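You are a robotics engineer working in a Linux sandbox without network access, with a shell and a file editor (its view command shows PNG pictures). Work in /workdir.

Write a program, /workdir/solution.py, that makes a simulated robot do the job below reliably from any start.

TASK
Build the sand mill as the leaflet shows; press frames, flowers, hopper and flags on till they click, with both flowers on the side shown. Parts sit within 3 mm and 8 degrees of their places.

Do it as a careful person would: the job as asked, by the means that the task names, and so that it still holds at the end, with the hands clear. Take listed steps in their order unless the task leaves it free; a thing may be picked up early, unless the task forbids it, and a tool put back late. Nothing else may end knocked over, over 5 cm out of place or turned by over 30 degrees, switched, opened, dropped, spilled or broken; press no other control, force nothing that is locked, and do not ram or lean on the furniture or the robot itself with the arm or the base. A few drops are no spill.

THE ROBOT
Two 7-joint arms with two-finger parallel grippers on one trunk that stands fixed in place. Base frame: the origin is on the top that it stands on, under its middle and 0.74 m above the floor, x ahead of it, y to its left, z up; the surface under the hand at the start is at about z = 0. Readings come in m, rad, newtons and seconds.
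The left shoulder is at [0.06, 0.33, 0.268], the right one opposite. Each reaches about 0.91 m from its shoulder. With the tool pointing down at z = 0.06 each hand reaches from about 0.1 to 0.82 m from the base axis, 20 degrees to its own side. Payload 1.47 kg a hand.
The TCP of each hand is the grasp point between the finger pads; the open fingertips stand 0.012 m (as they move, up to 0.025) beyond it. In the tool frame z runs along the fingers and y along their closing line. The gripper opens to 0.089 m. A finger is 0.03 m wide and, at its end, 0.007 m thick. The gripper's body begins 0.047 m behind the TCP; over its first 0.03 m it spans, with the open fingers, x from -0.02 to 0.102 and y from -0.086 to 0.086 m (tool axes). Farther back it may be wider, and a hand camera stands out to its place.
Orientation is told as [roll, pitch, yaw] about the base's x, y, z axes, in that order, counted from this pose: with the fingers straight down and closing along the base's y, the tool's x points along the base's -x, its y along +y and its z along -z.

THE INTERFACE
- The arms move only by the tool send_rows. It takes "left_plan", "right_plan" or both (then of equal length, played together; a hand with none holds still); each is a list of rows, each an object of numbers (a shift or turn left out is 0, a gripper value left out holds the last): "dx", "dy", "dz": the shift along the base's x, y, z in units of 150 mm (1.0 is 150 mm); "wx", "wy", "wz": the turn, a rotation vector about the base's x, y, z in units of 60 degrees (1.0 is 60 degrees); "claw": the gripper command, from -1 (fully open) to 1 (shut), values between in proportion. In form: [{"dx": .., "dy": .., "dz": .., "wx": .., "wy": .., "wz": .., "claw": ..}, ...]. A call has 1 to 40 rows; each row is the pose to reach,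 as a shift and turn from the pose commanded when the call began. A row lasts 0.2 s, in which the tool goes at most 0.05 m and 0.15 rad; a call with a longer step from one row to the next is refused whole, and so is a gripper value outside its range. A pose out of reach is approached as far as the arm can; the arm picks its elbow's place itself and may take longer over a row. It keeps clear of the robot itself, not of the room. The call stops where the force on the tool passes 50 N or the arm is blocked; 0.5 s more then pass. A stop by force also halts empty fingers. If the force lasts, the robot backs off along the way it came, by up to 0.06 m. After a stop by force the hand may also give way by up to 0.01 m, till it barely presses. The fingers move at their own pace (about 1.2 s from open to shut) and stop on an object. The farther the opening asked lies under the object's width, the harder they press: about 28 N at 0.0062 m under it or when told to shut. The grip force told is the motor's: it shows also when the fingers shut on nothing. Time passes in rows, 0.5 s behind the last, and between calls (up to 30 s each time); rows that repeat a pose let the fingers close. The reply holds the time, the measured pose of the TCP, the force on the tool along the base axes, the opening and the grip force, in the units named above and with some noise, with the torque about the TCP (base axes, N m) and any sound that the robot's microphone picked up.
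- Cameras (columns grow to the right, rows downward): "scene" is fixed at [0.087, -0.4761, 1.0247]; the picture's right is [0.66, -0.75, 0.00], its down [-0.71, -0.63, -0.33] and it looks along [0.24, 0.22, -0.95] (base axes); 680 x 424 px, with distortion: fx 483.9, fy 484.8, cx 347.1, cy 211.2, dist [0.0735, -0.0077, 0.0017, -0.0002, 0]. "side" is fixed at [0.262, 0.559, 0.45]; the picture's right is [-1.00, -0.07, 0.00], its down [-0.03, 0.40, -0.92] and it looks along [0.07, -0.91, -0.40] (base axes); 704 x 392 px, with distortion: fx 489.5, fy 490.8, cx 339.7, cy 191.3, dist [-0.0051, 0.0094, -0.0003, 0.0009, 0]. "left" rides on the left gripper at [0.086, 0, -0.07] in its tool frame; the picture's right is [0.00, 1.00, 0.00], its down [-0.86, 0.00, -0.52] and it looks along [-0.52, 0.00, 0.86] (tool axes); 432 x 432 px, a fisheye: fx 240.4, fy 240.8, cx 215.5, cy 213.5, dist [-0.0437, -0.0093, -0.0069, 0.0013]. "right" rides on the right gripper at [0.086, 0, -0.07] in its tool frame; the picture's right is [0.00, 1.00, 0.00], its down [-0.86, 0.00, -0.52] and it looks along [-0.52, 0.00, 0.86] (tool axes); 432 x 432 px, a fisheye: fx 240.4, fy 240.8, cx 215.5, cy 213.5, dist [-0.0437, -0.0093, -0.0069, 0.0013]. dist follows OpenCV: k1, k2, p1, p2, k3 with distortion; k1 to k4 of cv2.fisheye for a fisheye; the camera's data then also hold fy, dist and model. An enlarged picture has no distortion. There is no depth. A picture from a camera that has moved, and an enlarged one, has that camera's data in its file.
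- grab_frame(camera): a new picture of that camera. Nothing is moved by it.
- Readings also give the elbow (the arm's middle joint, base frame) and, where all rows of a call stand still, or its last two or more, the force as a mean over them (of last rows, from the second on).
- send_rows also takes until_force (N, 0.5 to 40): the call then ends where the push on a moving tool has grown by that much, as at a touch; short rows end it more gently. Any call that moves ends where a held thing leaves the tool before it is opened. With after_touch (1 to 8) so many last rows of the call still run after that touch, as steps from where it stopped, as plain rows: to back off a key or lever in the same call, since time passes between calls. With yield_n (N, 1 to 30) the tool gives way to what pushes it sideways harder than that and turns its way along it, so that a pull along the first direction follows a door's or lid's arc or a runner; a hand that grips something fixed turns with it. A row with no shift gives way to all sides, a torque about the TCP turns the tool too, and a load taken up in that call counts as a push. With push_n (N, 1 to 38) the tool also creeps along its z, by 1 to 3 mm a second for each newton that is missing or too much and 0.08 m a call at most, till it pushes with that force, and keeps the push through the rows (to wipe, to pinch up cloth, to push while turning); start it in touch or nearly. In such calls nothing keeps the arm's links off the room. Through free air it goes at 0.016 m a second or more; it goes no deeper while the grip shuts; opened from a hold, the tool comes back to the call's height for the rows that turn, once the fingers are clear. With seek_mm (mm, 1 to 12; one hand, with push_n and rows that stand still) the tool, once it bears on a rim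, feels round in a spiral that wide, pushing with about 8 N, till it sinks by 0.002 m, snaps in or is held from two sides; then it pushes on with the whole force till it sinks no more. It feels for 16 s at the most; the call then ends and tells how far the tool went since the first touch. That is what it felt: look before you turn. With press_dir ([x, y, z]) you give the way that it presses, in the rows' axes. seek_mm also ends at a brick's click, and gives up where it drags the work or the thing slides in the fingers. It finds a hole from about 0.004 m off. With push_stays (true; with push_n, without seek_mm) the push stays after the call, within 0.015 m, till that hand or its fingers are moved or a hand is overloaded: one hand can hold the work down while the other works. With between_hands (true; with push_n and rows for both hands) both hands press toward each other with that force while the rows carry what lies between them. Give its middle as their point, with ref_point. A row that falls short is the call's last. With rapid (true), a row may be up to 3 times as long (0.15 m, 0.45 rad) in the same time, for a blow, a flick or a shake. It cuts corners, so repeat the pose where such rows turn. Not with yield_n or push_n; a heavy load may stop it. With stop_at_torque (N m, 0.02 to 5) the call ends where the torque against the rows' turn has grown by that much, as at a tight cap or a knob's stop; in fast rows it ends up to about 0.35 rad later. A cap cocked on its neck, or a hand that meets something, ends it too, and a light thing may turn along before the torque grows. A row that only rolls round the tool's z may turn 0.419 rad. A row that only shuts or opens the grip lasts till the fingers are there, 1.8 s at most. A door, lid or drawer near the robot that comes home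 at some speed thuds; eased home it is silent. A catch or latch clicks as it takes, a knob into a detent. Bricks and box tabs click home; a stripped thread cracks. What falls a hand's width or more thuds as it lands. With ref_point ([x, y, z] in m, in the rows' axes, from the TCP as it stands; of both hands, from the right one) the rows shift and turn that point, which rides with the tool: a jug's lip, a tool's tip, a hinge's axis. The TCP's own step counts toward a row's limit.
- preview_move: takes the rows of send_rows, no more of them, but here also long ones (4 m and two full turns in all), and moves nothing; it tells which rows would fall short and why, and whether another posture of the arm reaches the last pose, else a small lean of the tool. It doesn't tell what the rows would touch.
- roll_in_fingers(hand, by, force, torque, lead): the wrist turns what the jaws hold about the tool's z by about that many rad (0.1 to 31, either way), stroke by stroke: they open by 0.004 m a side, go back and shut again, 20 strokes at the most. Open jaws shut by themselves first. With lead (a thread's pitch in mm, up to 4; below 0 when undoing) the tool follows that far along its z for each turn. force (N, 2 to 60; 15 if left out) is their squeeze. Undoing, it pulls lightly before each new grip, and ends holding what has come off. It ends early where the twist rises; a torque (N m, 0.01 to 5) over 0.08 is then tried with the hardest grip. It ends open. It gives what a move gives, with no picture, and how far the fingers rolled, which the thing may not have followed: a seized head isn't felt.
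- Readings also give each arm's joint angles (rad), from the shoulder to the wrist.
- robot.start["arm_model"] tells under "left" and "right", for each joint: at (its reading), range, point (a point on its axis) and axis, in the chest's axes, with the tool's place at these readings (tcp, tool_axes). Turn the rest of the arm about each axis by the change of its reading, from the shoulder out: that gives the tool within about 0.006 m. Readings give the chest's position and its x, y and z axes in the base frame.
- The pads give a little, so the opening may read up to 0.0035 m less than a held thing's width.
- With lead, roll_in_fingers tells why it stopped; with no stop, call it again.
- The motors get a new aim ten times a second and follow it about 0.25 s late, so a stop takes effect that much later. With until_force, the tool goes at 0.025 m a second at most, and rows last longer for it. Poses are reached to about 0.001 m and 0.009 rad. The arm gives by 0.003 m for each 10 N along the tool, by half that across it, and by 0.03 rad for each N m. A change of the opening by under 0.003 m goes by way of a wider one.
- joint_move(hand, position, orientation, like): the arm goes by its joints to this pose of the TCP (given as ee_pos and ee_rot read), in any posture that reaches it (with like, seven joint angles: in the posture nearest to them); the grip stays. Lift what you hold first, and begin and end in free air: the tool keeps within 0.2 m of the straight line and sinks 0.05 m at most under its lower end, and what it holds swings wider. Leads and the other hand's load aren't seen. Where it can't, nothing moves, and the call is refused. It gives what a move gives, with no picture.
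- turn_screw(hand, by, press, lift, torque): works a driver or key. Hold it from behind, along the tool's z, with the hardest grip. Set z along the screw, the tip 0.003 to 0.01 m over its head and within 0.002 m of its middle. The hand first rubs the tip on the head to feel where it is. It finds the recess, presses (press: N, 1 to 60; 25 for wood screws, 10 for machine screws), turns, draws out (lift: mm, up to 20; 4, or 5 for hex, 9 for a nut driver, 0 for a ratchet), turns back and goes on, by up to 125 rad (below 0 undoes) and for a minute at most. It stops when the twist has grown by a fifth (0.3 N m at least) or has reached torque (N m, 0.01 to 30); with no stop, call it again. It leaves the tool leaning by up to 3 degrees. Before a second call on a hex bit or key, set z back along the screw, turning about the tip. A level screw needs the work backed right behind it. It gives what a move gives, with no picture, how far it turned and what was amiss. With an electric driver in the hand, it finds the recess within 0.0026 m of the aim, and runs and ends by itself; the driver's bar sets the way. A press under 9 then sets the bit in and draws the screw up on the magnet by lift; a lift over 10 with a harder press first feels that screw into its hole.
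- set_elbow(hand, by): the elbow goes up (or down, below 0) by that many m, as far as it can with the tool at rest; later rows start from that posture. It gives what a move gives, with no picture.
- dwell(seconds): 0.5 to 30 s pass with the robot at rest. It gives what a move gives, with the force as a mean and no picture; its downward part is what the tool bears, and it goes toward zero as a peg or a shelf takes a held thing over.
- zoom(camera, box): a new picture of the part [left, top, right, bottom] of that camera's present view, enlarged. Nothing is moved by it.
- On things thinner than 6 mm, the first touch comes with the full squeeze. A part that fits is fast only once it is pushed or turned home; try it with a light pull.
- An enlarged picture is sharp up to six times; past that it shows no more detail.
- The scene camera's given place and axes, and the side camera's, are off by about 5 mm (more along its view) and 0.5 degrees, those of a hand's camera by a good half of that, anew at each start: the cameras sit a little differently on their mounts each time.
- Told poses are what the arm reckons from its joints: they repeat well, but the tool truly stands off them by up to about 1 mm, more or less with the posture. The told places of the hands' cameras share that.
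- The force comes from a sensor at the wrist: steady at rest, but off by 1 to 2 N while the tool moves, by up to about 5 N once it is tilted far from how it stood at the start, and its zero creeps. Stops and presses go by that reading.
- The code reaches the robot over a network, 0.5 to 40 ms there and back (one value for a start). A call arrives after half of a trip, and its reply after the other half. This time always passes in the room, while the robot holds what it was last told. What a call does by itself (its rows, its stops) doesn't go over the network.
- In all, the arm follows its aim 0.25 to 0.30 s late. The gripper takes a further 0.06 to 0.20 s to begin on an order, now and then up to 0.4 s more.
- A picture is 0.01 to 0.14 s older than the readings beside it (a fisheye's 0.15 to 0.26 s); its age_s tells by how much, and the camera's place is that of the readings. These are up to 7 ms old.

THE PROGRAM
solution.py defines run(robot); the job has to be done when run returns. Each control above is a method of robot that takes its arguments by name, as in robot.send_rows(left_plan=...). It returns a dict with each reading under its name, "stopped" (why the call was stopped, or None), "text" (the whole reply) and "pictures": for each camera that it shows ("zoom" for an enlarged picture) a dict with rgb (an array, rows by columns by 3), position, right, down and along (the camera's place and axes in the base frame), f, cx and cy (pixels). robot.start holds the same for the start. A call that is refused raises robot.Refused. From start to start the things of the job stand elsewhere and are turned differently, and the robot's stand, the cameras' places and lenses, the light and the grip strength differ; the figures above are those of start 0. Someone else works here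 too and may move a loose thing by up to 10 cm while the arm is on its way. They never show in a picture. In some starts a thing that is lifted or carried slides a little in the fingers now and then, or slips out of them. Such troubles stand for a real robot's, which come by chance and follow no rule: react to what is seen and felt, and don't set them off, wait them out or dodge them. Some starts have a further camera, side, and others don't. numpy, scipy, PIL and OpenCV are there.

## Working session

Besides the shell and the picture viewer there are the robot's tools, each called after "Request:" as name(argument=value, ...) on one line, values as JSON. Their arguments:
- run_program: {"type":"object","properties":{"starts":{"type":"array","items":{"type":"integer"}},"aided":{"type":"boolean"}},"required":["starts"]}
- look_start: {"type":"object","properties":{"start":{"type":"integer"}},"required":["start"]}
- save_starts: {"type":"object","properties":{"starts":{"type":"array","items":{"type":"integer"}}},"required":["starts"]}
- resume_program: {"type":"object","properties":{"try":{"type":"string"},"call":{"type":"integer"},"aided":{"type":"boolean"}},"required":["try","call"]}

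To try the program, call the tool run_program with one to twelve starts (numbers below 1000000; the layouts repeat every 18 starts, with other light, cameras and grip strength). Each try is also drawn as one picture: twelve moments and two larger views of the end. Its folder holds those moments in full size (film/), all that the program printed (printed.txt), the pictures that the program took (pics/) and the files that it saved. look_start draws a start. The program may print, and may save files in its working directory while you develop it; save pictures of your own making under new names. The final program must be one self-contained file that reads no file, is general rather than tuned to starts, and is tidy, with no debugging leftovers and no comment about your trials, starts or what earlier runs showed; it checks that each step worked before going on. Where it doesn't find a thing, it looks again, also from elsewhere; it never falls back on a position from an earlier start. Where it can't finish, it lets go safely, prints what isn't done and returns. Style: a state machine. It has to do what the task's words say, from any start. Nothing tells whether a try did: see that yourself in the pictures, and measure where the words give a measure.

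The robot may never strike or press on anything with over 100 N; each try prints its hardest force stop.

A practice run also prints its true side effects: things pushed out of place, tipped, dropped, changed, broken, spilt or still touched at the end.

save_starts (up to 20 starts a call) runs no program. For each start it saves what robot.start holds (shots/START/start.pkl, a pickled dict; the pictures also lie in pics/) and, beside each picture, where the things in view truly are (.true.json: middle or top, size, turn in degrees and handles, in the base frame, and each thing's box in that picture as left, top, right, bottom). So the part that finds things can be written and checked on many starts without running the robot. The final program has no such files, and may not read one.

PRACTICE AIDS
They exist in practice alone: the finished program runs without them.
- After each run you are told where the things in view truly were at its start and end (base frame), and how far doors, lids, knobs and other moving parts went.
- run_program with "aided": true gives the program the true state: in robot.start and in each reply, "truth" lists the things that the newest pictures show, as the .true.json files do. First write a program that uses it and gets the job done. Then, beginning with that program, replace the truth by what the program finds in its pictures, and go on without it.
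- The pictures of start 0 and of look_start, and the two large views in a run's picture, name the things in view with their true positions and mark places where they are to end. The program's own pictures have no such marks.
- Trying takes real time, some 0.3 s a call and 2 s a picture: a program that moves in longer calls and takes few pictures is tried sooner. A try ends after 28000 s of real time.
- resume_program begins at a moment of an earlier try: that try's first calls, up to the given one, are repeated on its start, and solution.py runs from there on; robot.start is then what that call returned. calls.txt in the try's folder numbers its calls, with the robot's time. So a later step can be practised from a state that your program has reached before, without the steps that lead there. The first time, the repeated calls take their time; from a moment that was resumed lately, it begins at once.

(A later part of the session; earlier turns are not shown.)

```bash
cd /workdir; export OMP_NUM_THREADS=1; sed -n 444,472p runs/053_start159/out.txt | cut -c1-220; grep -n 'hopper' runs/053_start159/out.txt | head -12| cut -c1-200; time python3 x/t8.py 053_start159 479 hopper; grep -n -B3 -A8 '^!!' runs/053_start151/out.txt | cut -c1-330; ls runs/053_start159 runs/053_start159/pics | tail -20
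```

```text
!! PLAN: no way was found to fetch the hopper
== 446 RECOVER clicks 4
== 446 SURVEY clicks 4
   #447 t=671.9 cpu 291.9 joint_move  left (134.9 100.2 316.0 | -26.9 33.3 -17.8) F[0.0, 0.6, -1.2] w0.0/21 q[0.95 -0.73 -0.26 2.51 0.51 1.62 -2.57] dq 0.01
   #448 t=673.1 cpu 0.0 joint_move  left (158.1 187.7 340.6 | -12.8 21.5 -22.0) F[0.1, 0.3, -0.8] w0.0/21 q[1.11 -0.90 -0.34 2.40 0.12 1.82 -2.54] dq 0.00
   #449 t=674.3 cpu 0.0 joint_move  left (212.5 281.9 365.4 | -0.3 11.4 -20.2) F[0.0, 0.2, -0.9] w0.0/21 q[1.27 -1.06 -0.43 2.28 -0.26 2.02 -2.51] dq 0.01
   #450 t=677.5 cpu 0.1 joint_move  right (281.0 -179.5 284.1 | -23.4 -5.0 -163.7) F[0.6, 0.0, -0.5] w53.3/0 q[-0.12 -0.74 0.26 2.50 0.55 1.55 -0.27] dq 0.01
   #451 t=680.5 cpu 0.0 joint_move  right (214.1 -171.4 373.5 | 0.1 13.3 100.0) F[0.5, 0.2, -0.7] w53.3/0 q[-0.07 -0.96 0.55 2.21 0.22 1.83 1.72] dq 0.01
   #453 t=681.5 cpu 0.0 grab_frame right
   #454 t=686.0 cpu 0.2 joint_move  right (372.5 -94.8 373.3 | -0.0 13.0 -69.9) F[0.6, 0.0, -0.2] w53.3/0 q[0.52 -0.33 -0.01 1.98 0.23 1.46 -1.43] dq 0.01
   #456 t=687.0 cpu 0.0 grab_frame right
   #457 t=688.7 cpu 0.2 joint_move  right (314.1 -206.4 409.5 | -1.6 12.9 -128.0) F[0.7, 0.0, -0.7] w53.3/0 q[-0.02 -0.79 0.19 2.20 0.31 1.58 -0.77] dq 0.01
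   #458 t=689.9 cpu 0.0 joint_move  right (282.4 -240.0 398.7 | -1.3 12.7 -158.1) F[0.5, -0.4, -0.6] w53.3/0 q[-0.24 -1.02 0.25 2.31 0.33 1.63 -0.41] dq 0.03
   #459 t=691.1 cpu 0.0 joint_move  right (261.0 -266.0 372.5 | 0.3 13.2 170.0) F[0.6, -0.3, -0.5] w52.8/0 q[-0.50 -1.24 0.36 2.42 0.37 1.69 -0.07] dq 0.04
   #461 t=692.1 cpu 0.0 grab_frame right
   #462 t=694.5 cpu 0.2 joint_move  right (257.3 -299.9 369.1 | 0.1 4.0 84.8) F[0.7, 0.3, -0.5] w53.3/0 q[-0.70 -1.08 0.41 2.31 0.30 1.84 1.25] dq 0.02
   #463 t=696.8 cpu 0.0 joint_move  right (248.2 -332.8 372.8 | -0.1 13.1 -0.1) F[0.7, 0.7, -0.5] w53.3/0 q[-0.95 -0.94 0.48 2.20 0.26 1.99 2.54] dq 0.00
   #465 t=697.8 cpu 0.0 grab_frame right
   #466 t=700.0 cpu 0.2 joint_move  left (348.5 238.4 372.4 | 0.3 13.4 49.9) F[0.1, 0.6, -1.1] w0.0/21 q[0.17 -0.48 -0.02 2.08 0.19 1.67 -2.11] dq 0.03
   #468 t=701.0 cpu 0.0 grab_frame left
   #469 t=705.4 cpu 0.2 joint_move  left (277.0 231.8 372.1 | 0.1 12.9 -160.0) F[-0.3, 0.3, -0.9] w0.0/21 q[0.62 -0.93 0.00 2.38 -0.18 1.56 0.96] dq 0.00
   #471 t=706.5 cpu 0.0 grab_frame left
   #472 t=709.2 cpu 0.2 joint_move  left (200.1 187.5 372.2 | 0.1 13.2 -90.2) F[-0.1, 0.4, -0.9] w0.0/21 q[1.00 -0.76 -0.02 2.24 -0.14 1.86 2.53] dq 0.03
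   #474 t=710.2 cpu 0.0 grab_frame left
   #475 t=716.9 cpu 0.1 joint_move  left (253.4 36.8 372.3 | 0.1 13.0 -19.9) F[0.2, 0.4, -0.8] w0.0/21 q[0.89 -0.25 0.01 1.87 0.12 1.72 -2.58] dq 0.01
   #477 t=717.9 cpu 0.0 grab_frame left
  FIND hopper (393.6 -497.1 -0.1 | 0.0 0.0 4.8) [[(51, 0.45, 1435), (0, 0.7, 1371), (55, 0.45, 1435), (177, 0.47, 783), (54, 0.43, 1461), (0, 0.7, 1371), (54, 0.44, 1458)], [(0, 0.7, 1371)], (0.98, 0.98)]
== 479 PLAN clicks 4
!! PLAN: no way was found to fetch the hopper
31:  FIND hopper (392.9 -497.7 -0.1 | 0.0 0.0 16.7) [[(45, 0.53, 1507), (0, 0.64, 1549), (175, 0.58, 883), (54, 0.5, 1528)], [(0, 0.64, 1545)], (0.96, 0.98)]
444:!! PLAN: no way was found to fetch the hopper
470:  FIND hopper (393.6 -497.1 -0.1 | 0.0 0.0 4.8) [[(51, 0.45, 1435), (0, 0.7, 1371), (55, 0.45, 1435), (177, 0.47, 783), (54, 0.43, 1461), (0, 0.7, 1371), (54, 0.44, 1458)], [(0, 0.7, 1371)], (0.98
472:!! PLAN: no way was found to fetch the hopper
497:  FIND hopper (393.1 -497.8 0.0 | 0.0 -0.0 -6.4) [[(176, 0.61, 864), (1, 0.65, 1498), (48, 0.55, 1545), (0, 0.66, 1457), (54, 0.53, 1528)], [(0, 0.66, 1460)], (0.97, 0.99)]
499:!! PLAN: no way was found to fetch the hopper
525:  FIND hopper (393.1 -497.4 -0.0 | 0.0 -0.0 33.3) [[(47, 0.53, 1388), (0, 0.66, 1228), (172, 0.57, 797), (54, 0.49, 1399)], [(0, 0.65, 1229)], (0.97, 0.99)]
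527:!! PLAN: no way was found to fetch the hopper
548:  FIND hopper (393.8 -497.2 -0.0 | 0.0 -0.0 -1.1) [[(45, 0.52, 1521), (0, 0.65, 1490), (42, 0.56, 1540), (175, 0.58, 872), (54, 0.5, 1520), (54, 0.51, 1547)], [(0, 0.65, 1492)], (0.97, 0.97)]
550:!! PLAN: no way was found to fetch the hopper
573:  FIND hopper (393.9 -497.1 -0.1 | 0.0 0.0 40.9) [[(50, 0.42, 1466), (57, 0.43, 1448), (168, 0.47, 805), (0, 0.66, 1511), (54, 0.43, 1419), (54, 0.42, 1493), (0, 0.68, 1512)], [(0, 0.68, 1512)], (
575:!! PLAN: no way was found to fetch the hopper
hopper (393.6 -497.1 -0.1 | 0.0 0.0 4.8) fitting 35 lift [0.   0.   0.13] wall [-0.06  -0.532] [0.736 1.042]
   right (396.0 -492.2 53.0 | -0.0 -15.0 -115.2) w58 [0.78, 0.12, -1.12, 2.57, -0.3, 0.56, -1.21] [{'wall': -6}, {'wall': -11}, {'wall': -29}]
   right (396.0 -492.2 53.0 | -0.0 -15.0 -115.2) w58 [0.78, 0.12, -1.12, 2.57, -0.3, 0.56, -1.21] [{'wall': -6}, {'wall': -11}, {'wall': -29}]
   right (395.3 -493.6 53.5 | -0.0 -15.0 -115.2) w58 [0.77, 0.11, -1.12, 2.57, -0.3, 0.57, -1.21] [{'wall': -8}, {'wall': -12}, {'wall': -29}]
   right (395.3 -493.6 53.5 | -0.0 -15.0 -115.2) w58 [0.77, 0.11, -1.12, 2.57, -0.3, 0.57, -1.21] [{'wall': -8}, {'wall': -12}, {'wall': -29}]
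   right (379.1 -476.2 61.6 | -0.0 -0.0 -145.2) w7 [-1.4, -0.11, 1.0, 2.67, 0.18, 0.54, -1.17] [{'wall': -8}, {'wall': -8}, {'wall': -8}]
431-   #441 t=703.4 cpu 0.0 send_rows  right (252.6 -208.6 75.1 | 0.2 -30.1 -162.7) F[0.4, 0.4, 0.2] w36.4/27
432-== 441 INSERT clicks 3
433-   #442 t=706.8 cpu 0.7 joint_move  right (235.1 -188.2 91.9 | -11.7 -10.7 -146.4) F[0.7, 0.0, 0.4] w36.4/27 q[0.49 -0.47 0.04 2.89 0.26 0.94 -0.22] dq 1.52 LIKE [ 0.05 -0.39 -0.02  2.85  0.98  1.22 -1.74] the right forearm leant on something, up to 54 N hardest press of base, trunk or arm so far: 54 N stops so far: 1 stoppe
434:!! INSERT: the right arm was stopped: stopped (right hand): the arm was blocked; the commanded pose is now the measured one
435-== 442 RECOVER clicks 3
436-== 442 INSERT clicks 3
437-   #443 t=709.5 cpu 1.4 joint_move  right (431.4 -178.1 112.6 | -17.5 8.9 -144.9) F[0.5, -1.0, -0.1] w36.4/27 q[0.19 -0.05 0.06 2.48 0.52 0.74 -0.78] dq 0.00 hardest press of base, trunk or arm so far: 54 N stops so far: 1
438-   #444 t=712.2 cpu 0.0 joint_move  right (298.0 -165.6 151.4 | 0.1 60.0 -90.0) F[0.6, -1.3, -1.8] w36.4/27 q[-0.08 -0.43 -0.02 2.94 1.16 1.20 -2.46] dq 0.02 hardest press of base, trunk or arm so far: 54 N stops so far: 1
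439-   #445 t=717.4 cpu 0.6 joint_move  left (166.9 -62.2 253.1 | -0.0 -39.0 -4.9) F[0.0, 0.0, 0.0] w52.0/0 q[1.58 -0.26 0.05 2.36 -0.74 1.16 -1.24] dq 0.06 hardest press of base, trunk or arm so far: 54 N stops so far: 1
440-   #446 t=719.4 cpu 0.0 send_rows  right (297.9 -135.9 150.8 | -0.1 59.8 -90.1) F[0.5, -1.2, -1.1] w36.4/27 hardest press of base, trunk or arm so far: 54 N stops so far: 1
441-   #447 t=720.4 cpu 0.0 dwell  hardest press of base, trunk or arm so far: 54 N stops so far: 1
442-  fit45 flower s 0.72 c 0.82 n 314 v2 (298.0 -105.3 137.9 | -90.1 -29.4 -179.6) moved [-0.1 0.7 -0.8 | 0.2 -0.5 0.4]
--
666-   #640 t=1017.5 cpu 0.2 joint_move  left (225.5 68.4 286.5 | 20.3 -24.6 -126.2) F[0.0, -0.8, 0.4] w18.7/0 q[0.48 -1.02 0.24 2.76 0.69 1.09 1.42] dq 0.01 hardest press of base, trunk or arm so far: 54 N stops so far: 1
667-   #641 t=1019.6 cpu 0.0 joint_move  left (191.6 108.7 286.0 | 0.2 -19.1 -55.0) F[0.2, -0.4, 0.5] w18.7/0 q[0.30 -1.29 0.45 2.73 0.58 1.37 2.65] dq 0.02 hardest press of base, trunk or arm so far: 54 N stops so far: 1
668-   #642 t=1024.1 cpu 0.8 joint_move  right (433.5 -141.7 183.4 | -32.3 18.9 150.0) F[-0.5, -1.4, 0.3] w6.5/27 q[0.62 -0.39 -0.13 2.86 0.24 0.03 0.67] dq 1.01 LIKE [ 0.74 -0.16 -0.04  2.1   0.94  1.04 -0.13] the right forearm leant on something, up to 50 N hardest press of base, trunk or arm so far: 54 N stops so far: 2 stopp
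669:!! HAND_OVER: the right arm was stopped: stopped (right hand): the arm was blocked (forearm on something outside); the commanded pose is now the measured one
670-== 642 RECOVER clicks 6
671-== 642 HAND_OVER clicks 6
672-   #643 t=1026.2 cpu 1.2 send_rows  left (191.6 108.7 286.0 | 0.1 -19.0 -55.2) F[0.1, -0.5, 0.6] w18.7/0 hardest press of base, trunk or arm so far: 54 N stops so far: 2
673-   #644 t=1029.7 cpu 0.7 joint_move  right (369.5 155.4 171.0 | -29.7 28.9 -129.4) F[0.7, -0.6, -0.8] w6.5/27 q[0.89 0.21 0.00 2.11 1.07 0.59 -0.99] dq 0.04 hardest press of base, trunk or arm so far: 54 N stops so far: 2
674-   #645 t=1031.5 cpu 0.0 joint_move  right (325.0 158.9 305.5 | -22.9 66.7 -88.8) F[0.8, -0.2, -0.7] w6.5/27 q[0.71 0.07 0.02 2.09 1.39 1.15 -1.91] dq 0.02 hardest press of base, trunk or arm so far: 54 N stops so far: 2
675-   #646 t=1034.9 cpu 0.5 joint_move  left (227.7 146.2 409.1 | 38.7 -39.6 -149.7) F[-0.6, -1.0, 0.5] w18.7/0 q[-0.42 -1.00 0.12 2.49 0.99 2.00 0.68] dq 0.01 hardest press of base, trunk or arm so far: 54 N stops so far: 2
676-   #647 t=1036.7 cpu 0.0 joint_move  left (280.8 302.3 357.1 | 61.0 -13.3 -155.0) F[-0.7, -1.2, 0.4] w18.7/0 q[-0.90 -0.82 -0.04 2.61 0.87 1.97 -0.26] dq 0.05 hardest press of base, trunk or arm so far: 54 N stops so far: 2
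677-   #648 t=1038.0 cpu 0.0 send_rows  left (293.0 263.4 335.5 | 60.8 -13.4 -155.2) F[-0.7, -0.9, 0.4] w18.7/0 hardest press of base, trunk or arm so far: 54 N stops so far: 2
628_right.json
628_right.png
631_right.json
631_right.png
635_right.json
635_right.png
638_right.json
638_right.png
641_left.json
641_left.png
644_left.json
644_left.png
647_left.json
647_left.png
650_left.json
650_left.png
651_zoom.json
651_zoom.png
652_zoom.json
652_zoom.png
real	0m14.174s
user	0m13.379s
sys	0m0.519s
```

```bash
cd /workdir; cat src/e_arm.py src/i_move.py
```

```text
# ---------------------------------------------------------------------------
# The robot's shape and kinematics
# ---------------------------------------------------------------------------

WIDE_OPEN = 88.8 * MM
# Boxes in mm (x, y and z, each from and to). A finger's count from its pad's tip, the others from the TCP.
FINGER_BOXES = np.array([(-15, 15, 0, 7, -38, 0), (-9, 9, 0, 12, -38, -10), (-15, 15, 3, 19, -54, -38),
                         (-10, 10, 10, 34, -69, -48)])
PALM_BOXES = np.array([(-22, 22, -53, 53, -77, -47), (-32, 32, -53, 53, -110, -77), (-39, 39, -50, 50, -150, -110),
                       (66, 104, -16, 16, -100, -58), (30, 80, -6, 6, -120, -85)])
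JOINT_GIVE = np.array([0.8, 0.8, 1.2, 1.4, 1.4, 1.2, 1.2]) * 1e-3   # rad for each N m
# Balls in the base frame (centre and radius) that hold the stand between the arms.
TRUNK_BALLS = np.array([(0, 0, 0.02, 0.055), (0, 0, 0.06, 0.055), (0, 0, 0.1, 0.045), (0.045, 0, 0.105, 0.04),
                        *((-0.015 - 0.012 * i, 0, 0.14 + 0.04 * i, 0.035) for i in range(16))])


def tip_reach(width):
    """How far the fingertips stand beyond the TCP: their linkage swings on an arc."""
    return math.sqrt((55 * MM) ** 2 - (width / 2 - 8.9 * MM) ** 2) - 30 * MM


def fingers_mesh():
    """The open fingers as the hand's own camera sees them."""
    tip = tip_reach(WIDE_OPEN) / MM
    pads = prism(oblong(15, 3.5), tip - 36, tip).copies((0,), (-49.1, 49.1))
    return pads + prism(oblong(9, 2), tip - 36, tip - 10).copies((0,), (-54.6, 54.6))


FINGERS = Kind("fingers", "dark", fingers_mesh(), 2, [])


def gripper_boxes(width):
    """The gripper at that opening as boxes in the tool frame: n x 3 axes x (from, to)."""
    finger = FINGER_BOXES.reshape(-1, 3, 2) * MM + np.array([0, width / 2, tip_reach(width)])[:, None]
    other = finger.copy()
    other[:, 1] = -finger[:, 1, ::-1]
    links = np.array([(-10, 10), (-42, 42), (-85, -44)]) * MM + np.outer(EY, (-width / 2, width / 2))
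    return np.concatenate([finger, other, [links], PALM_BOXES.reshape(-1, 3, 2) * MM])


def swept_boxes(width, back=0.0, room=1.0):
    """The gripper's boxes with some room round them, drawn out by a way back along the fingers."""
    boxes = gripper_boxes(width)
    margins = np.full((len(boxes), 3), 4 * MM)
    margins[[0, 1, 4, 5]] = (1.2 * MM, 1.2 * MM, 0.7 * MM)
    return boxes + margins[..., None] * (-room, room) - np.outer(EZ, (back, 0))


def box_corners(boxes):
    return np.array([corner for box in boxes for corner in itertools.product(*box)])


def box_triangles(boxes, margin=0.0):
    return np.concatenate([
        prism(oblong(*(np.ptp(box[:2], axis=1) / 2 + margin)) + box[:2].mean(1), box[2, 0] - margin,
              box[2, 1] + margin).triangles for box in boxes])


def box_balls(boxes, size):
    """Balls that fill the boxes, one for each cell of about that size."""
    balls = []
    for box in boxes:
        cells = np.ceil(np.ptp(box, axis=1) / size - 1e-6).astype(int)
        side = np.ptp(box, axis=1) / cells
        centres = box[:, 0] + (np.indices(cells).reshape(3, -1).T + 0.5) * side
        balls.append(np.c_[centres, np.full(len(centres), 0.42 * norm(side))])
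    return np.concatenate(balls)


def box_distance(boxes, points):
    """For each point, the distance to the nearest box (below 0 inside)."""
    beyond = np.abs(points[:, None] - boxes.mean(2)) - np.ptp(boxes, axis=2) / 2
    return (np.linalg.norm(np.maximum(beyond, 0), axis=2) + np.minimum(beyond.max(2), 0)).min(1)


def balls_at(T, balls):
    """The balls at one pose or at many."""
    centres = balls[:, :3] @ T[..., :3, :3].swapaxes(-1, -2) + T[..., None, :3, 3]
    return np.concatenate([centres, np.broadcast_to(balls[:, 3:], centres[..., :1].shape)], -1)


def ball_gaps(a, b):
    """The gaps between two sets of balls: ... x len(a) x len(b)."""
    p, q = a[..., :3], b[..., :3].swapaxes(-1, -2)
    squares = (p * p).sum(-1, keepdims=True) + (q * q).sum(-2, keepdims=True) - 2 * p @ q
    return np.sqrt(np.abs(squares)) - a[..., None, 3] - b[..., None, :, 3]


class Arm:
    """One arm's kinematics. Postures are arrays of seven angles, and may come many at once."""

    def __init__(self, model, chest):
        self.known = np.array(model["at"])
        self.limits = np.array(model["range"])
        self.limits[:2] = self.limits[:2].clip([[-2.1], [-1.45]], 2.1)   # beyond these the arm folds over its own shoulder
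        self.limits[5, 0] = 0                                            # the wrist keeps to one side of straight
        self.points = apply(chest, model["point"])
        self.axes = unit(np.array(model["axis"]) @ chest[:3, :3].T)
        self.tool = chest @ pose(model["tcp"], Rotation.from_matrix(np.array(model["tool_axes"]).T).as_matrix())
        self.shoulder, self.mirror = self.points[1], np.sign(self.axes[0, 2])
        self._crosses = np.array([np.cross(np.eye(3), axis) for axis in self.axes])
        self._wrap_in_balls()

    def _wrap_in_balls(self):
        shoulder, upper, elbow, wrist, flange = self.points[[1, 2, 3, 5, 6]]
        rise, side, out, across = unit(upper - shoulder), *self.axes[[1, 3, 5]] * self.mirror
        fore = self.axes[4] * np.sign(self.axes[4] @ (wrist - elbow))
        along = self.tool[:3, 2]
        balls = [(0, shoulder * [1, 1, 0] - 0.025 * EZ, 0.07)]
        balls += [(0, shoulder * [1, 1, share], r * MM) for share, r in zip(np.linspace(0.15, 1, 7), (64, 61, 56, 53, 52, 53, 55))]
        balls += [(1, shoulder + side * d, 0.06) for d in (0.04, 0.08)]
        balls += [(2, shoulder + rise * a + side * d, 0.056) for a, d in ((0.06, 0.075), (0.12, 0.045), (0.18, 0.005))]
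        balls += [(3, upper - 0.06 * rise, 0.054), (3, elbow, 0.056), (3, elbow - 0.06 * out, 0.056)]
        balls += [(4, (elbow + wrist - 0.24 * fore) / 2 - 0.06 * out, 0.052), (4, wrist - 0.23 * fore - 0.025 * out, 0.052)]
        balls += [(5, wrist - fore * a - across * d, r) for a, d, r in (
            (0.19, 0, 0.045), (0.145, 0.005, 0.04), (0.1, 0.035, 0.037), (0.05, 0.06, 0.04), (0, 0.055, 0.046))]
        balls += [(6, wrist, 0.05), (6, (wrist + flange - 0.095 * along) / 2, 0.047)]
        balls += [(6, flange - along * a, 0.046) for a in (0.02, 0.055, 0.09)]
        self.links = np.array([link for link, _, _ in balls])
        self.centres = np.array([[*centre, 1] for _, centre, _ in balls])
        self.radii = np.array([radius for _, _, radius in balls])

    def motions(self, postures):
        """How the foot and each link have moved from the known posture: ... x 8 x 4 x 4."""
        angles = (np.asarray(postures) - self.known)[..., None, None]
        joints = np.zeros(angles.shape[:-2] + (4, 4))
        joints[..., :3, :3] = np.sin(angles) * self._crosses + (1 - np.cos(angles)) * (self._crosses @ self._crosses)
        joints[..., :3, 3] = -np.einsum("...ij,...j->...i", joints[..., :3, :3], self.points)
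        joints += np.eye(4)
        chain = [np.broadcast_to(np.eye(4), joints[..., 0, :, :].shape)]
        for i in range(7):
            chain.append(chain[-1] @ joints[..., i, :, :])
        return np.stack(chain, -3)

    def tool_at(self, postures):
        return self.motions(postures)[..., 7, :, :] @ self.tool

    def balls(self, postures):
        centres = np.einsum("...ij,...j->...i", self.motions(postures)[..., self.links, :, :], self.centres)
        centres[..., 3] = self.radii
        return centres

    def wrist_ahead(self, balls):
        """How far the wrist is out in front of the first joint's axis, told from the arm's balls."""
        side = unit(balls[..., np.argmax(self.links == 1), :3] - self.shoulder)
        return self.mirror * np.cross(balls[..., np.argmax(self.links == 6), :3] - self.shoulder, side)[..., 2]

    def twists(self, links):
        """How the tool shifts and turns with each joint: ... x 7 x 6."""
        joints, tcp = links[..., :7, :3, :], (links[..., 7:, :, :] @ self.tool)[..., :3, 3]
        axes = (joints[..., :3] @ self.axes[..., None])[..., 0]
        points = (joints[..., :3] @ self.points[..., None])[..., 0] + joints[..., 3]
        return np.concatenate([np.cross(axes, tcp - points), axes], -1)

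    def give(self, posture, force, lever):
        """The shift and turn by which the tool yields to a force that acts so far from the TCP."""
        links = self.motions(posture)
        J, along = self.twists(links), (links[7] @ self.tool)[:3, 2]
        wrench = np.r_[force, np.cross(lever, force)]
        yielding = J.T @ (JOINT_GIVE * (J @ wrench)) + wrench * np.repeat([0.17 * MM, 0.022], 3)
        return yielding[:3] + 0.11 * MM * along * (along @ force), yielding[3:]

    def leeway(self, postures):
        """How far each joint is from the nearer end of its range."""
        return np.minimum(postures - self.limits[:, 0], self.limits[:, 1] - postures)

    def solve(self, goals, seeds, elbow_freedom=1.0):
        """Postures near the seeds that reach the goals, and which of them do so within the joints' ranges."""
        q = np.array(seeds, float)
        freedom = np.array([1, 1, elbow_freedom, 1, 1, 1, 1])
        for _ in range(14):
            links = self.motions(q)
            tools = links[:, 7] @ self.tool
            miss = np.c_[goals[..., :3, 3] - tools[:, :3, 3],
                         0.3 * rotvec(goals[..., :3, :3] @ tools[:, :3, :3].swapaxes(1, 2))]
            if np.abs(miss).max() < 1e-4:
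                break
            J = self.twists(links) * np.repeat([1, 0.3], 3) * freedom[:, None]
            step = (J @ np.linalg.solve(J.swapaxes(1, 2) @ J + 1e-4 * np.eye(6), miss[..., None]))[..., 0] * freedom
            q += step / np.maximum(1, np.abs(step).max(1, keepdims=True) / 0.7)
        q[:, ::2] = wrap(q[:, ::2])
        return q, (self.leeway(q).min(1) > 0.02) & (np.abs(miss).max(1) < 1e-3)

    def follow(self, posture, poses):
        """The postures that rows through these poses lead to, or None if the arm cannot follow them."""
        path = [np.asarray(posture)]
        for T in poses:
            q, good = self.solve(T, path[-1:])
            if not good[0] or np.abs(q[0] - path[-1]).max() > 0.45:
                return None
            path.append(q[0])

    def strain(self, q):
        """How awkward postures are."""
        return (0.8 * np.abs(q[..., 2]) + 0.25 * np.abs(q[..., 4]) + 0.08 * np.abs(q[..., 6])
                + 3 * np.maximum(0, 0.4 - self.leeway(q)).sum(-1) + 1.5 * np.maximum(0, 1.1 - q[..., 3]))

    def choices(self, goals, elbows=(0, -0.7, 0.7)):
        """For each of many goals some postures, and their strains: infinite where they do not reach it."""
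        way = goals[:, :3, 3] - 0.2 * goals[:, :3, 2] - self.shoulder
        seeds = np.array([(heading(to) * self.mirror - 0.7 * elbow, 0, elbow, 2, roll, 1.2, 0)
                          for to in way for elbow in elbows for roll in (0, -1.6, 1.6)])
        goals = np.repeat(goals, 3 * len(elbows), 0)
        left_over = rotvec(self.tool_at(seeds)[:, :3, :3].swapaxes(1, 2) @ goals[:, :3, :3])[:, 2]
        seeds[:, 6] = left_over * np.sign(self.axes[6] @ self.tool[:3, 2])
        q, good = self.solve(goals, seeds, elbow_freedom=0.15)
        return q.reshape(len(way), -1, 7), np.where(good, self.strain(q), np.inf).reshape(len(way), -1)

    def postures(self, goal):
        """The different postures that reach the goal, the easiest first."""
        (q,), (strains,) = self.choices(goal[None], (0, -0.6, 0.6, -1.2, 1.2))
        q = q[np.argsort(strains)[:np.isfinite(strains).sum()]]
        return q[~np.tril(np.abs(q[:, None] - q).max(2) < 0.3, -1).any(1)]


# ---------------------------------------------------------------------------
# Free ways for the arms
# ---------------------------------------------------------------------------

JOINT_LEVERS = np.array([0.5, 0.55, 0.45, 0.45, 0.25, 0.28, 0.1])   # about how far each joint swings things


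class Space:
    """The room that one arm has, as things stand now."""

    def __init__(self, world, hand, avoid=np.zeros((0, 4))):
        self.world, self.hand, self.arm = world, hand, hand.arm
        points = world.points()
        self.things = cKDTree(np.r_[points[spread(points, 7 * MM)], [-EZ]])
        trunk = TRUNK_BALLS - (0, 0, 0, (18 if world.tight else 8) * MM)
        column = hand.other.arm.balls(hand.other.posture)[self.arm.links == 0].clip((-1, -1, -1, 66 * MM))
        self.berth = world.berth - 7 * MM * (world.tight == 2)
        self.avoid = np.r_[trunk, column, avoid] + (0, 0, 0, 24 * MM + self.berth)
        self.tool = hand.tool_balls(hand.width)
        self.least_ahead = 10 * MM if self.arm.wrist_ahead(self.arm.balls(hand.posture)) > 0 else -1

    def gaps(self, postures, at_work=False):
        """For each posture, the least gaps beyond the margins, kind by kind. At work the gripper may be near things.

        A wrist in front of the shoulder stays there. Nearly over it, the robot may swing the elbow farther than asked.
        """
        links = np.r_[self.arm.links, np.full(len(self.tool), 7)]
        balls = np.concatenate([self.arm.balls(postures), balls_at(self.arm.tool_at(postures), self.tool)], 1)
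        outer = (links >= 3) & (links < (7 if at_work else 8))
        centres, radii = balls[:, outer, :3], balls[:, outer, 3] + (12 if at_work else 21) * MM
        upper, ahead = balls[:, links == 2], self.arm.wrist_ahead(balls)[:, None]
        sway = np.interp(ahead, (0.04, 0.1), (0.14, 0)) * (links[outer] < 5)
        own = (22 if self.world.tight else 32 if at_work else 25) * MM + self.berth
        gaps = [self.world.wall_gaps(centres) - radii - sway,
                self.world.wall_gaps(upper[..., :3]) - upper[..., 3] - 8 * MM,
                centres[..., 2] - radii - self.world.ground,
                np.minimum(self.things.query(centres, distance_upper_bound=0.1)[0] - radii, 1),
                ball_gaps(balls[:, links >= 1], self.avoid).min(2),
                ball_gaps(balls[:, links >= 5], balls[:, links <= 2]).min(2) - own,
                ball_gaps(balls[:, links == 7], balls[:, (links == 3) | (links == 4)]).min(2) - 20 * MM,
                (self.arm.leeway(postures) - 0.1) * 0.1 - self.berth,
                ahead - (10 * MM if at_work else self.least_ahead)]
        return np.stack([kind.min(1) for kind in gaps], 1)

    def spare(self, postures, at_work=False):
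        return self.gaps(postures, at_work).min(1)

    def strains(self, goals):
        """For each of many poses, the strain of the easiest free posture."""
        postures, strains = self.arm.choices(goals)
        reached = np.isfinite(strains)
        strains[reached] += np.where(self.spare(postures[reached]) > 0, 0, np.inf)
        return strains.min(1)

    def passable(self, a, b, allowances):
        """Whether the straight way between two postures is free. Near its ends it may be as tight as allowed.

        For the gap to the ground only the way sideways counts, and the joints may take the whole way to get easy.
        """
        length, sideways = norm((b - a) * JOINT_LEVERS), norm(gap(*self.arm.tool_at([a, b]))[0][:2])
        ways = np.array([length, length, sideways, length, length, length, length, 0, 0])
        along = np.linspace(0, 1, 2 + int(length / 0.015))
        shares = np.clip(1.3 - np.c_[along, 1 - along][..., None] * ways / 0.08, 0, 1)
        least = np.maximum((shares * allowances).sum(1), allowances.min(0))
        postures = np.linspace(a, b, len(along))
        return all((self.gaps(postures[part]) >= least[part]).all() for part in (slice(None, None, 5), slice(None)))

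    def route(self, goal):
        """Postures to pass on a free way to the goal posture, or None."""
        ends = np.array([self.hand.posture, goal])
        allowances = np.minimum(self.gaps(ends) - 3 * MM, 0)
        if self.passable(*ends, allowances):
            return [goal]
        nodes = np.r_[ends, self.byways(ends)]
        allowances = np.pad(allowances, ((0, len(nodes) - 2), (0, 0)))
        lengths = np.linalg.norm((nodes[:, None] - nodes) * JOINT_LEVERS, axis=2) + 0.12
        lengths[0, 1] = lengths[1, 0] = 0
        free = set()
        for _ in range(1200):
            before = dijkstra(lengths, indices=0, return_predecessors=True)[1]
            way = [1]
            while way[0] > 0:
                way.insert(0, before[way[0]])
            if way[0] < 0:
                break
            for i, j in zip(way, way[1:]):
                if (i, j) not in free and not self.passable(nodes[i], nodes[j], allowances[[i, j]]):
                    lengths[i, j] = lengths[j, i] = 0
                    for k in {i, j} - {0, 1}:
                        lengths[k] *= 1.1
                    break
                free.add((i, j))
            else:
                return list(nodes[way[1:]])
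        return None

    def byways(self, ends):
        """Free postures above, behind and between two postures."""
        tools = self.arm.tool_at(ends)
        raised = [(moved(T @ shift(z=-back), EZ * rise), q) for T, q in zip(tools, ends)
                  for back in (0, 0.05, 0.12) for rise in (0.02, 0.07, 0.14, 0.24)]
        postures, good = self.arm.solve(*map(np.array, zip(*raised)))
        spreads = np.linspace(0.02, 0.4, 500)[:, None] / np.maximum(JOINT_LEVERS, 0.3)
        scattered = ends[0] + RANDOM.random((500, 1)) * (ends[1] - ends[0]) + RANDOM.normal(size=(500, 7)) * spreads
        scattered = np.clip(scattered, self.arm.limits[:, 0] + 0.15, self.arm.limits[:, 1] - 0.15)
        postures = np.r_[postures[good], scattered]
        places = self.arm.tool_at(postures)[:, :3, 3]
        postures = postures[(self.spare(postures) > 5 * MM) & (places[:, 0] > self.world.low[0]) & (places[:, 2] < 0.6)]
        return np.r_[postures[:60], RANDOM.permutation(postures[60:])[:60]]

    def path(self, posture, poses, allowance):
        """The postures that rows through the poses lead to from a first one, or None if they are not free."""
        path = self.arm.follow(posture, [T for A, B in zip(poses, poses[1:]) for T in line(A, B, 0.03, 0.2)])
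        return path if path is not None and self.spare(path, at_work=True).min() > -allowance else None

    def work(self, poses, allowance=0.0):
        """The easiest postures in which rows lead through the poses, or None."""
        if ball_gaps(balls_at(np.array(poses), self.tool), self.avoid).min() < -allowance:
            return None
        postures = self.arm.postures(poses[0])
        paths = (self.path(posture, poses, allowance) for posture in postures[self.spare(postures, at_work=True) > -allowance])
        return next((path for path in paths if path is not None), None)


def hop(hand, start, end, goal, splits=4):
    """Go straight from one posture to another: by the joints, in halves if need be, or at last by rows.

    With the wrist near the first joint's axis, the robot keeps to the posture that is asked for only over a short way.
    """
    places = hand.arm.tool_at(np.linspace(start, end, 9))[:, :3, 3]
    bulge = np.linalg.norm(places - np.linspace(places[0], places[-1], 9), axis=1).max()
    short = not splits or norm((end - start) * JOINT_LEVERS) < 0.08
    plain = hand.arm.wrist_ahead(hand.arm.balls(end)) > 0.11 or np.abs(end - start)[:6].max() < 0.45
    if short or plain and bulge < 0.12 and places[[0, -1], 2].min() - places[:, 2].min() < 0.03:
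        with contextlib.suppress(Refusal):
            return hand.jump(end, goal)
    if short:
        hand.exit = hand.aim
        hand.glide(goal, 25 * MM)
        hand.exit = None
        return None
    middle = (start + end) / 2
    hop(hand, start, middle, hand.arm.tool_at(middle), splits - 1)
    return hop(hand, middle, end, goal, splits - 1)


def travel(world, hand, posture, goal):
    """Take a hand round everything to the goal pose in about that posture. Tells whether there was a way."""
    for _ in range(3):
        route = Space(world, hand, hand.other.balls()).route(posture)
        if not route:
            break
        for node in route:
            hop(hand, hand.posture, node, goal if node is route[-1] else hand.arm.tool_at(node))
            if node is route[-1]:
                return True
            if norm((hand.posture - node) * JOINT_LEVERS) > 0.12:
                break
    return False


def visit(world, hand, goals, avoid=np.zeros((0, 4))):
    """Take a hand to the first of the goals that it can get to in free air. Tells whether there was one."""
    space = Space(world, hand, np.r_[hand.other.balls(), avoid])
    for goal in goals:
        postures = hand.arm.postures(goal)
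        if any(travel(world, hand, posture, goal) for posture in postures[space.spare(postures) > 3 * MM][:2]):
            return True
    return False


def perches(world, hand):
    """Poses high up on a hand's own side, from which it overlooks the mill if it can."""
    target = world.site[:3, 3] + 0.08 * EZ
    poses = [hand.looking(target, azimuth, elevation, distance) for distance in (0.38, 0.48, 0.58)
             for elevation in (40, 55) for azimuth in (-80, -55, -105, -30)]
    return poses + [moved(TOOL_DOWN, hand.arm.shoulder + (x, y, z))
                    for z in (0.15, 0.3) for y in (0, 0.15) for x in (0.3, 0.4, 0.2)]


def make_way(world, hand, balls):
    """Take a hand out of the room that the balls need. Tells whether it is out."""
    if ball_gaps(hand.balls()[np.sum(hand.arm.links == 0):], balls).min() > 28 * MM + world.berth:
        return True
    return hand.exit is None and visit(world, hand, perches(world, hand), balls)


def reach(world, hand, poses):
    """Take a hand to the first of the poses so that rows lead through the others. Returns the postures on that way."""
    space = Space(world, hand)
    path = next((path for allowance in (0, 4 * MM) if (path := space.work(poses, allowance)) is not None), None)
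    if path is None:
        raise Trouble(f"no room to work for the {hand.name} hand")
    if not make_way(world, hand.other, hand.balls(path)):
        visit(world, hand, perches(world, hand))
        if not make_way(world, hand.other, hand.balls(path)):
            raise Trouble(f"the {hand.other.name} arm cannot make way")
    if not travel(world, hand, path[0], poses[0]):
        make_way(world, hand.other, hand.balls(np.r_[np.linspace(hand.posture, path[0], 6), path]))
        if not travel(world, hand, path[0], poses[0]):
            raise Trouble(f"no free way for the {hand.name} arm")
    path = space.path(hand.posture, poses, allowance=8 * MM)
    if path is None:
        raise Trouble(f"the {hand.name} arm arrived in a posture that leaves it no room")
    return path
```

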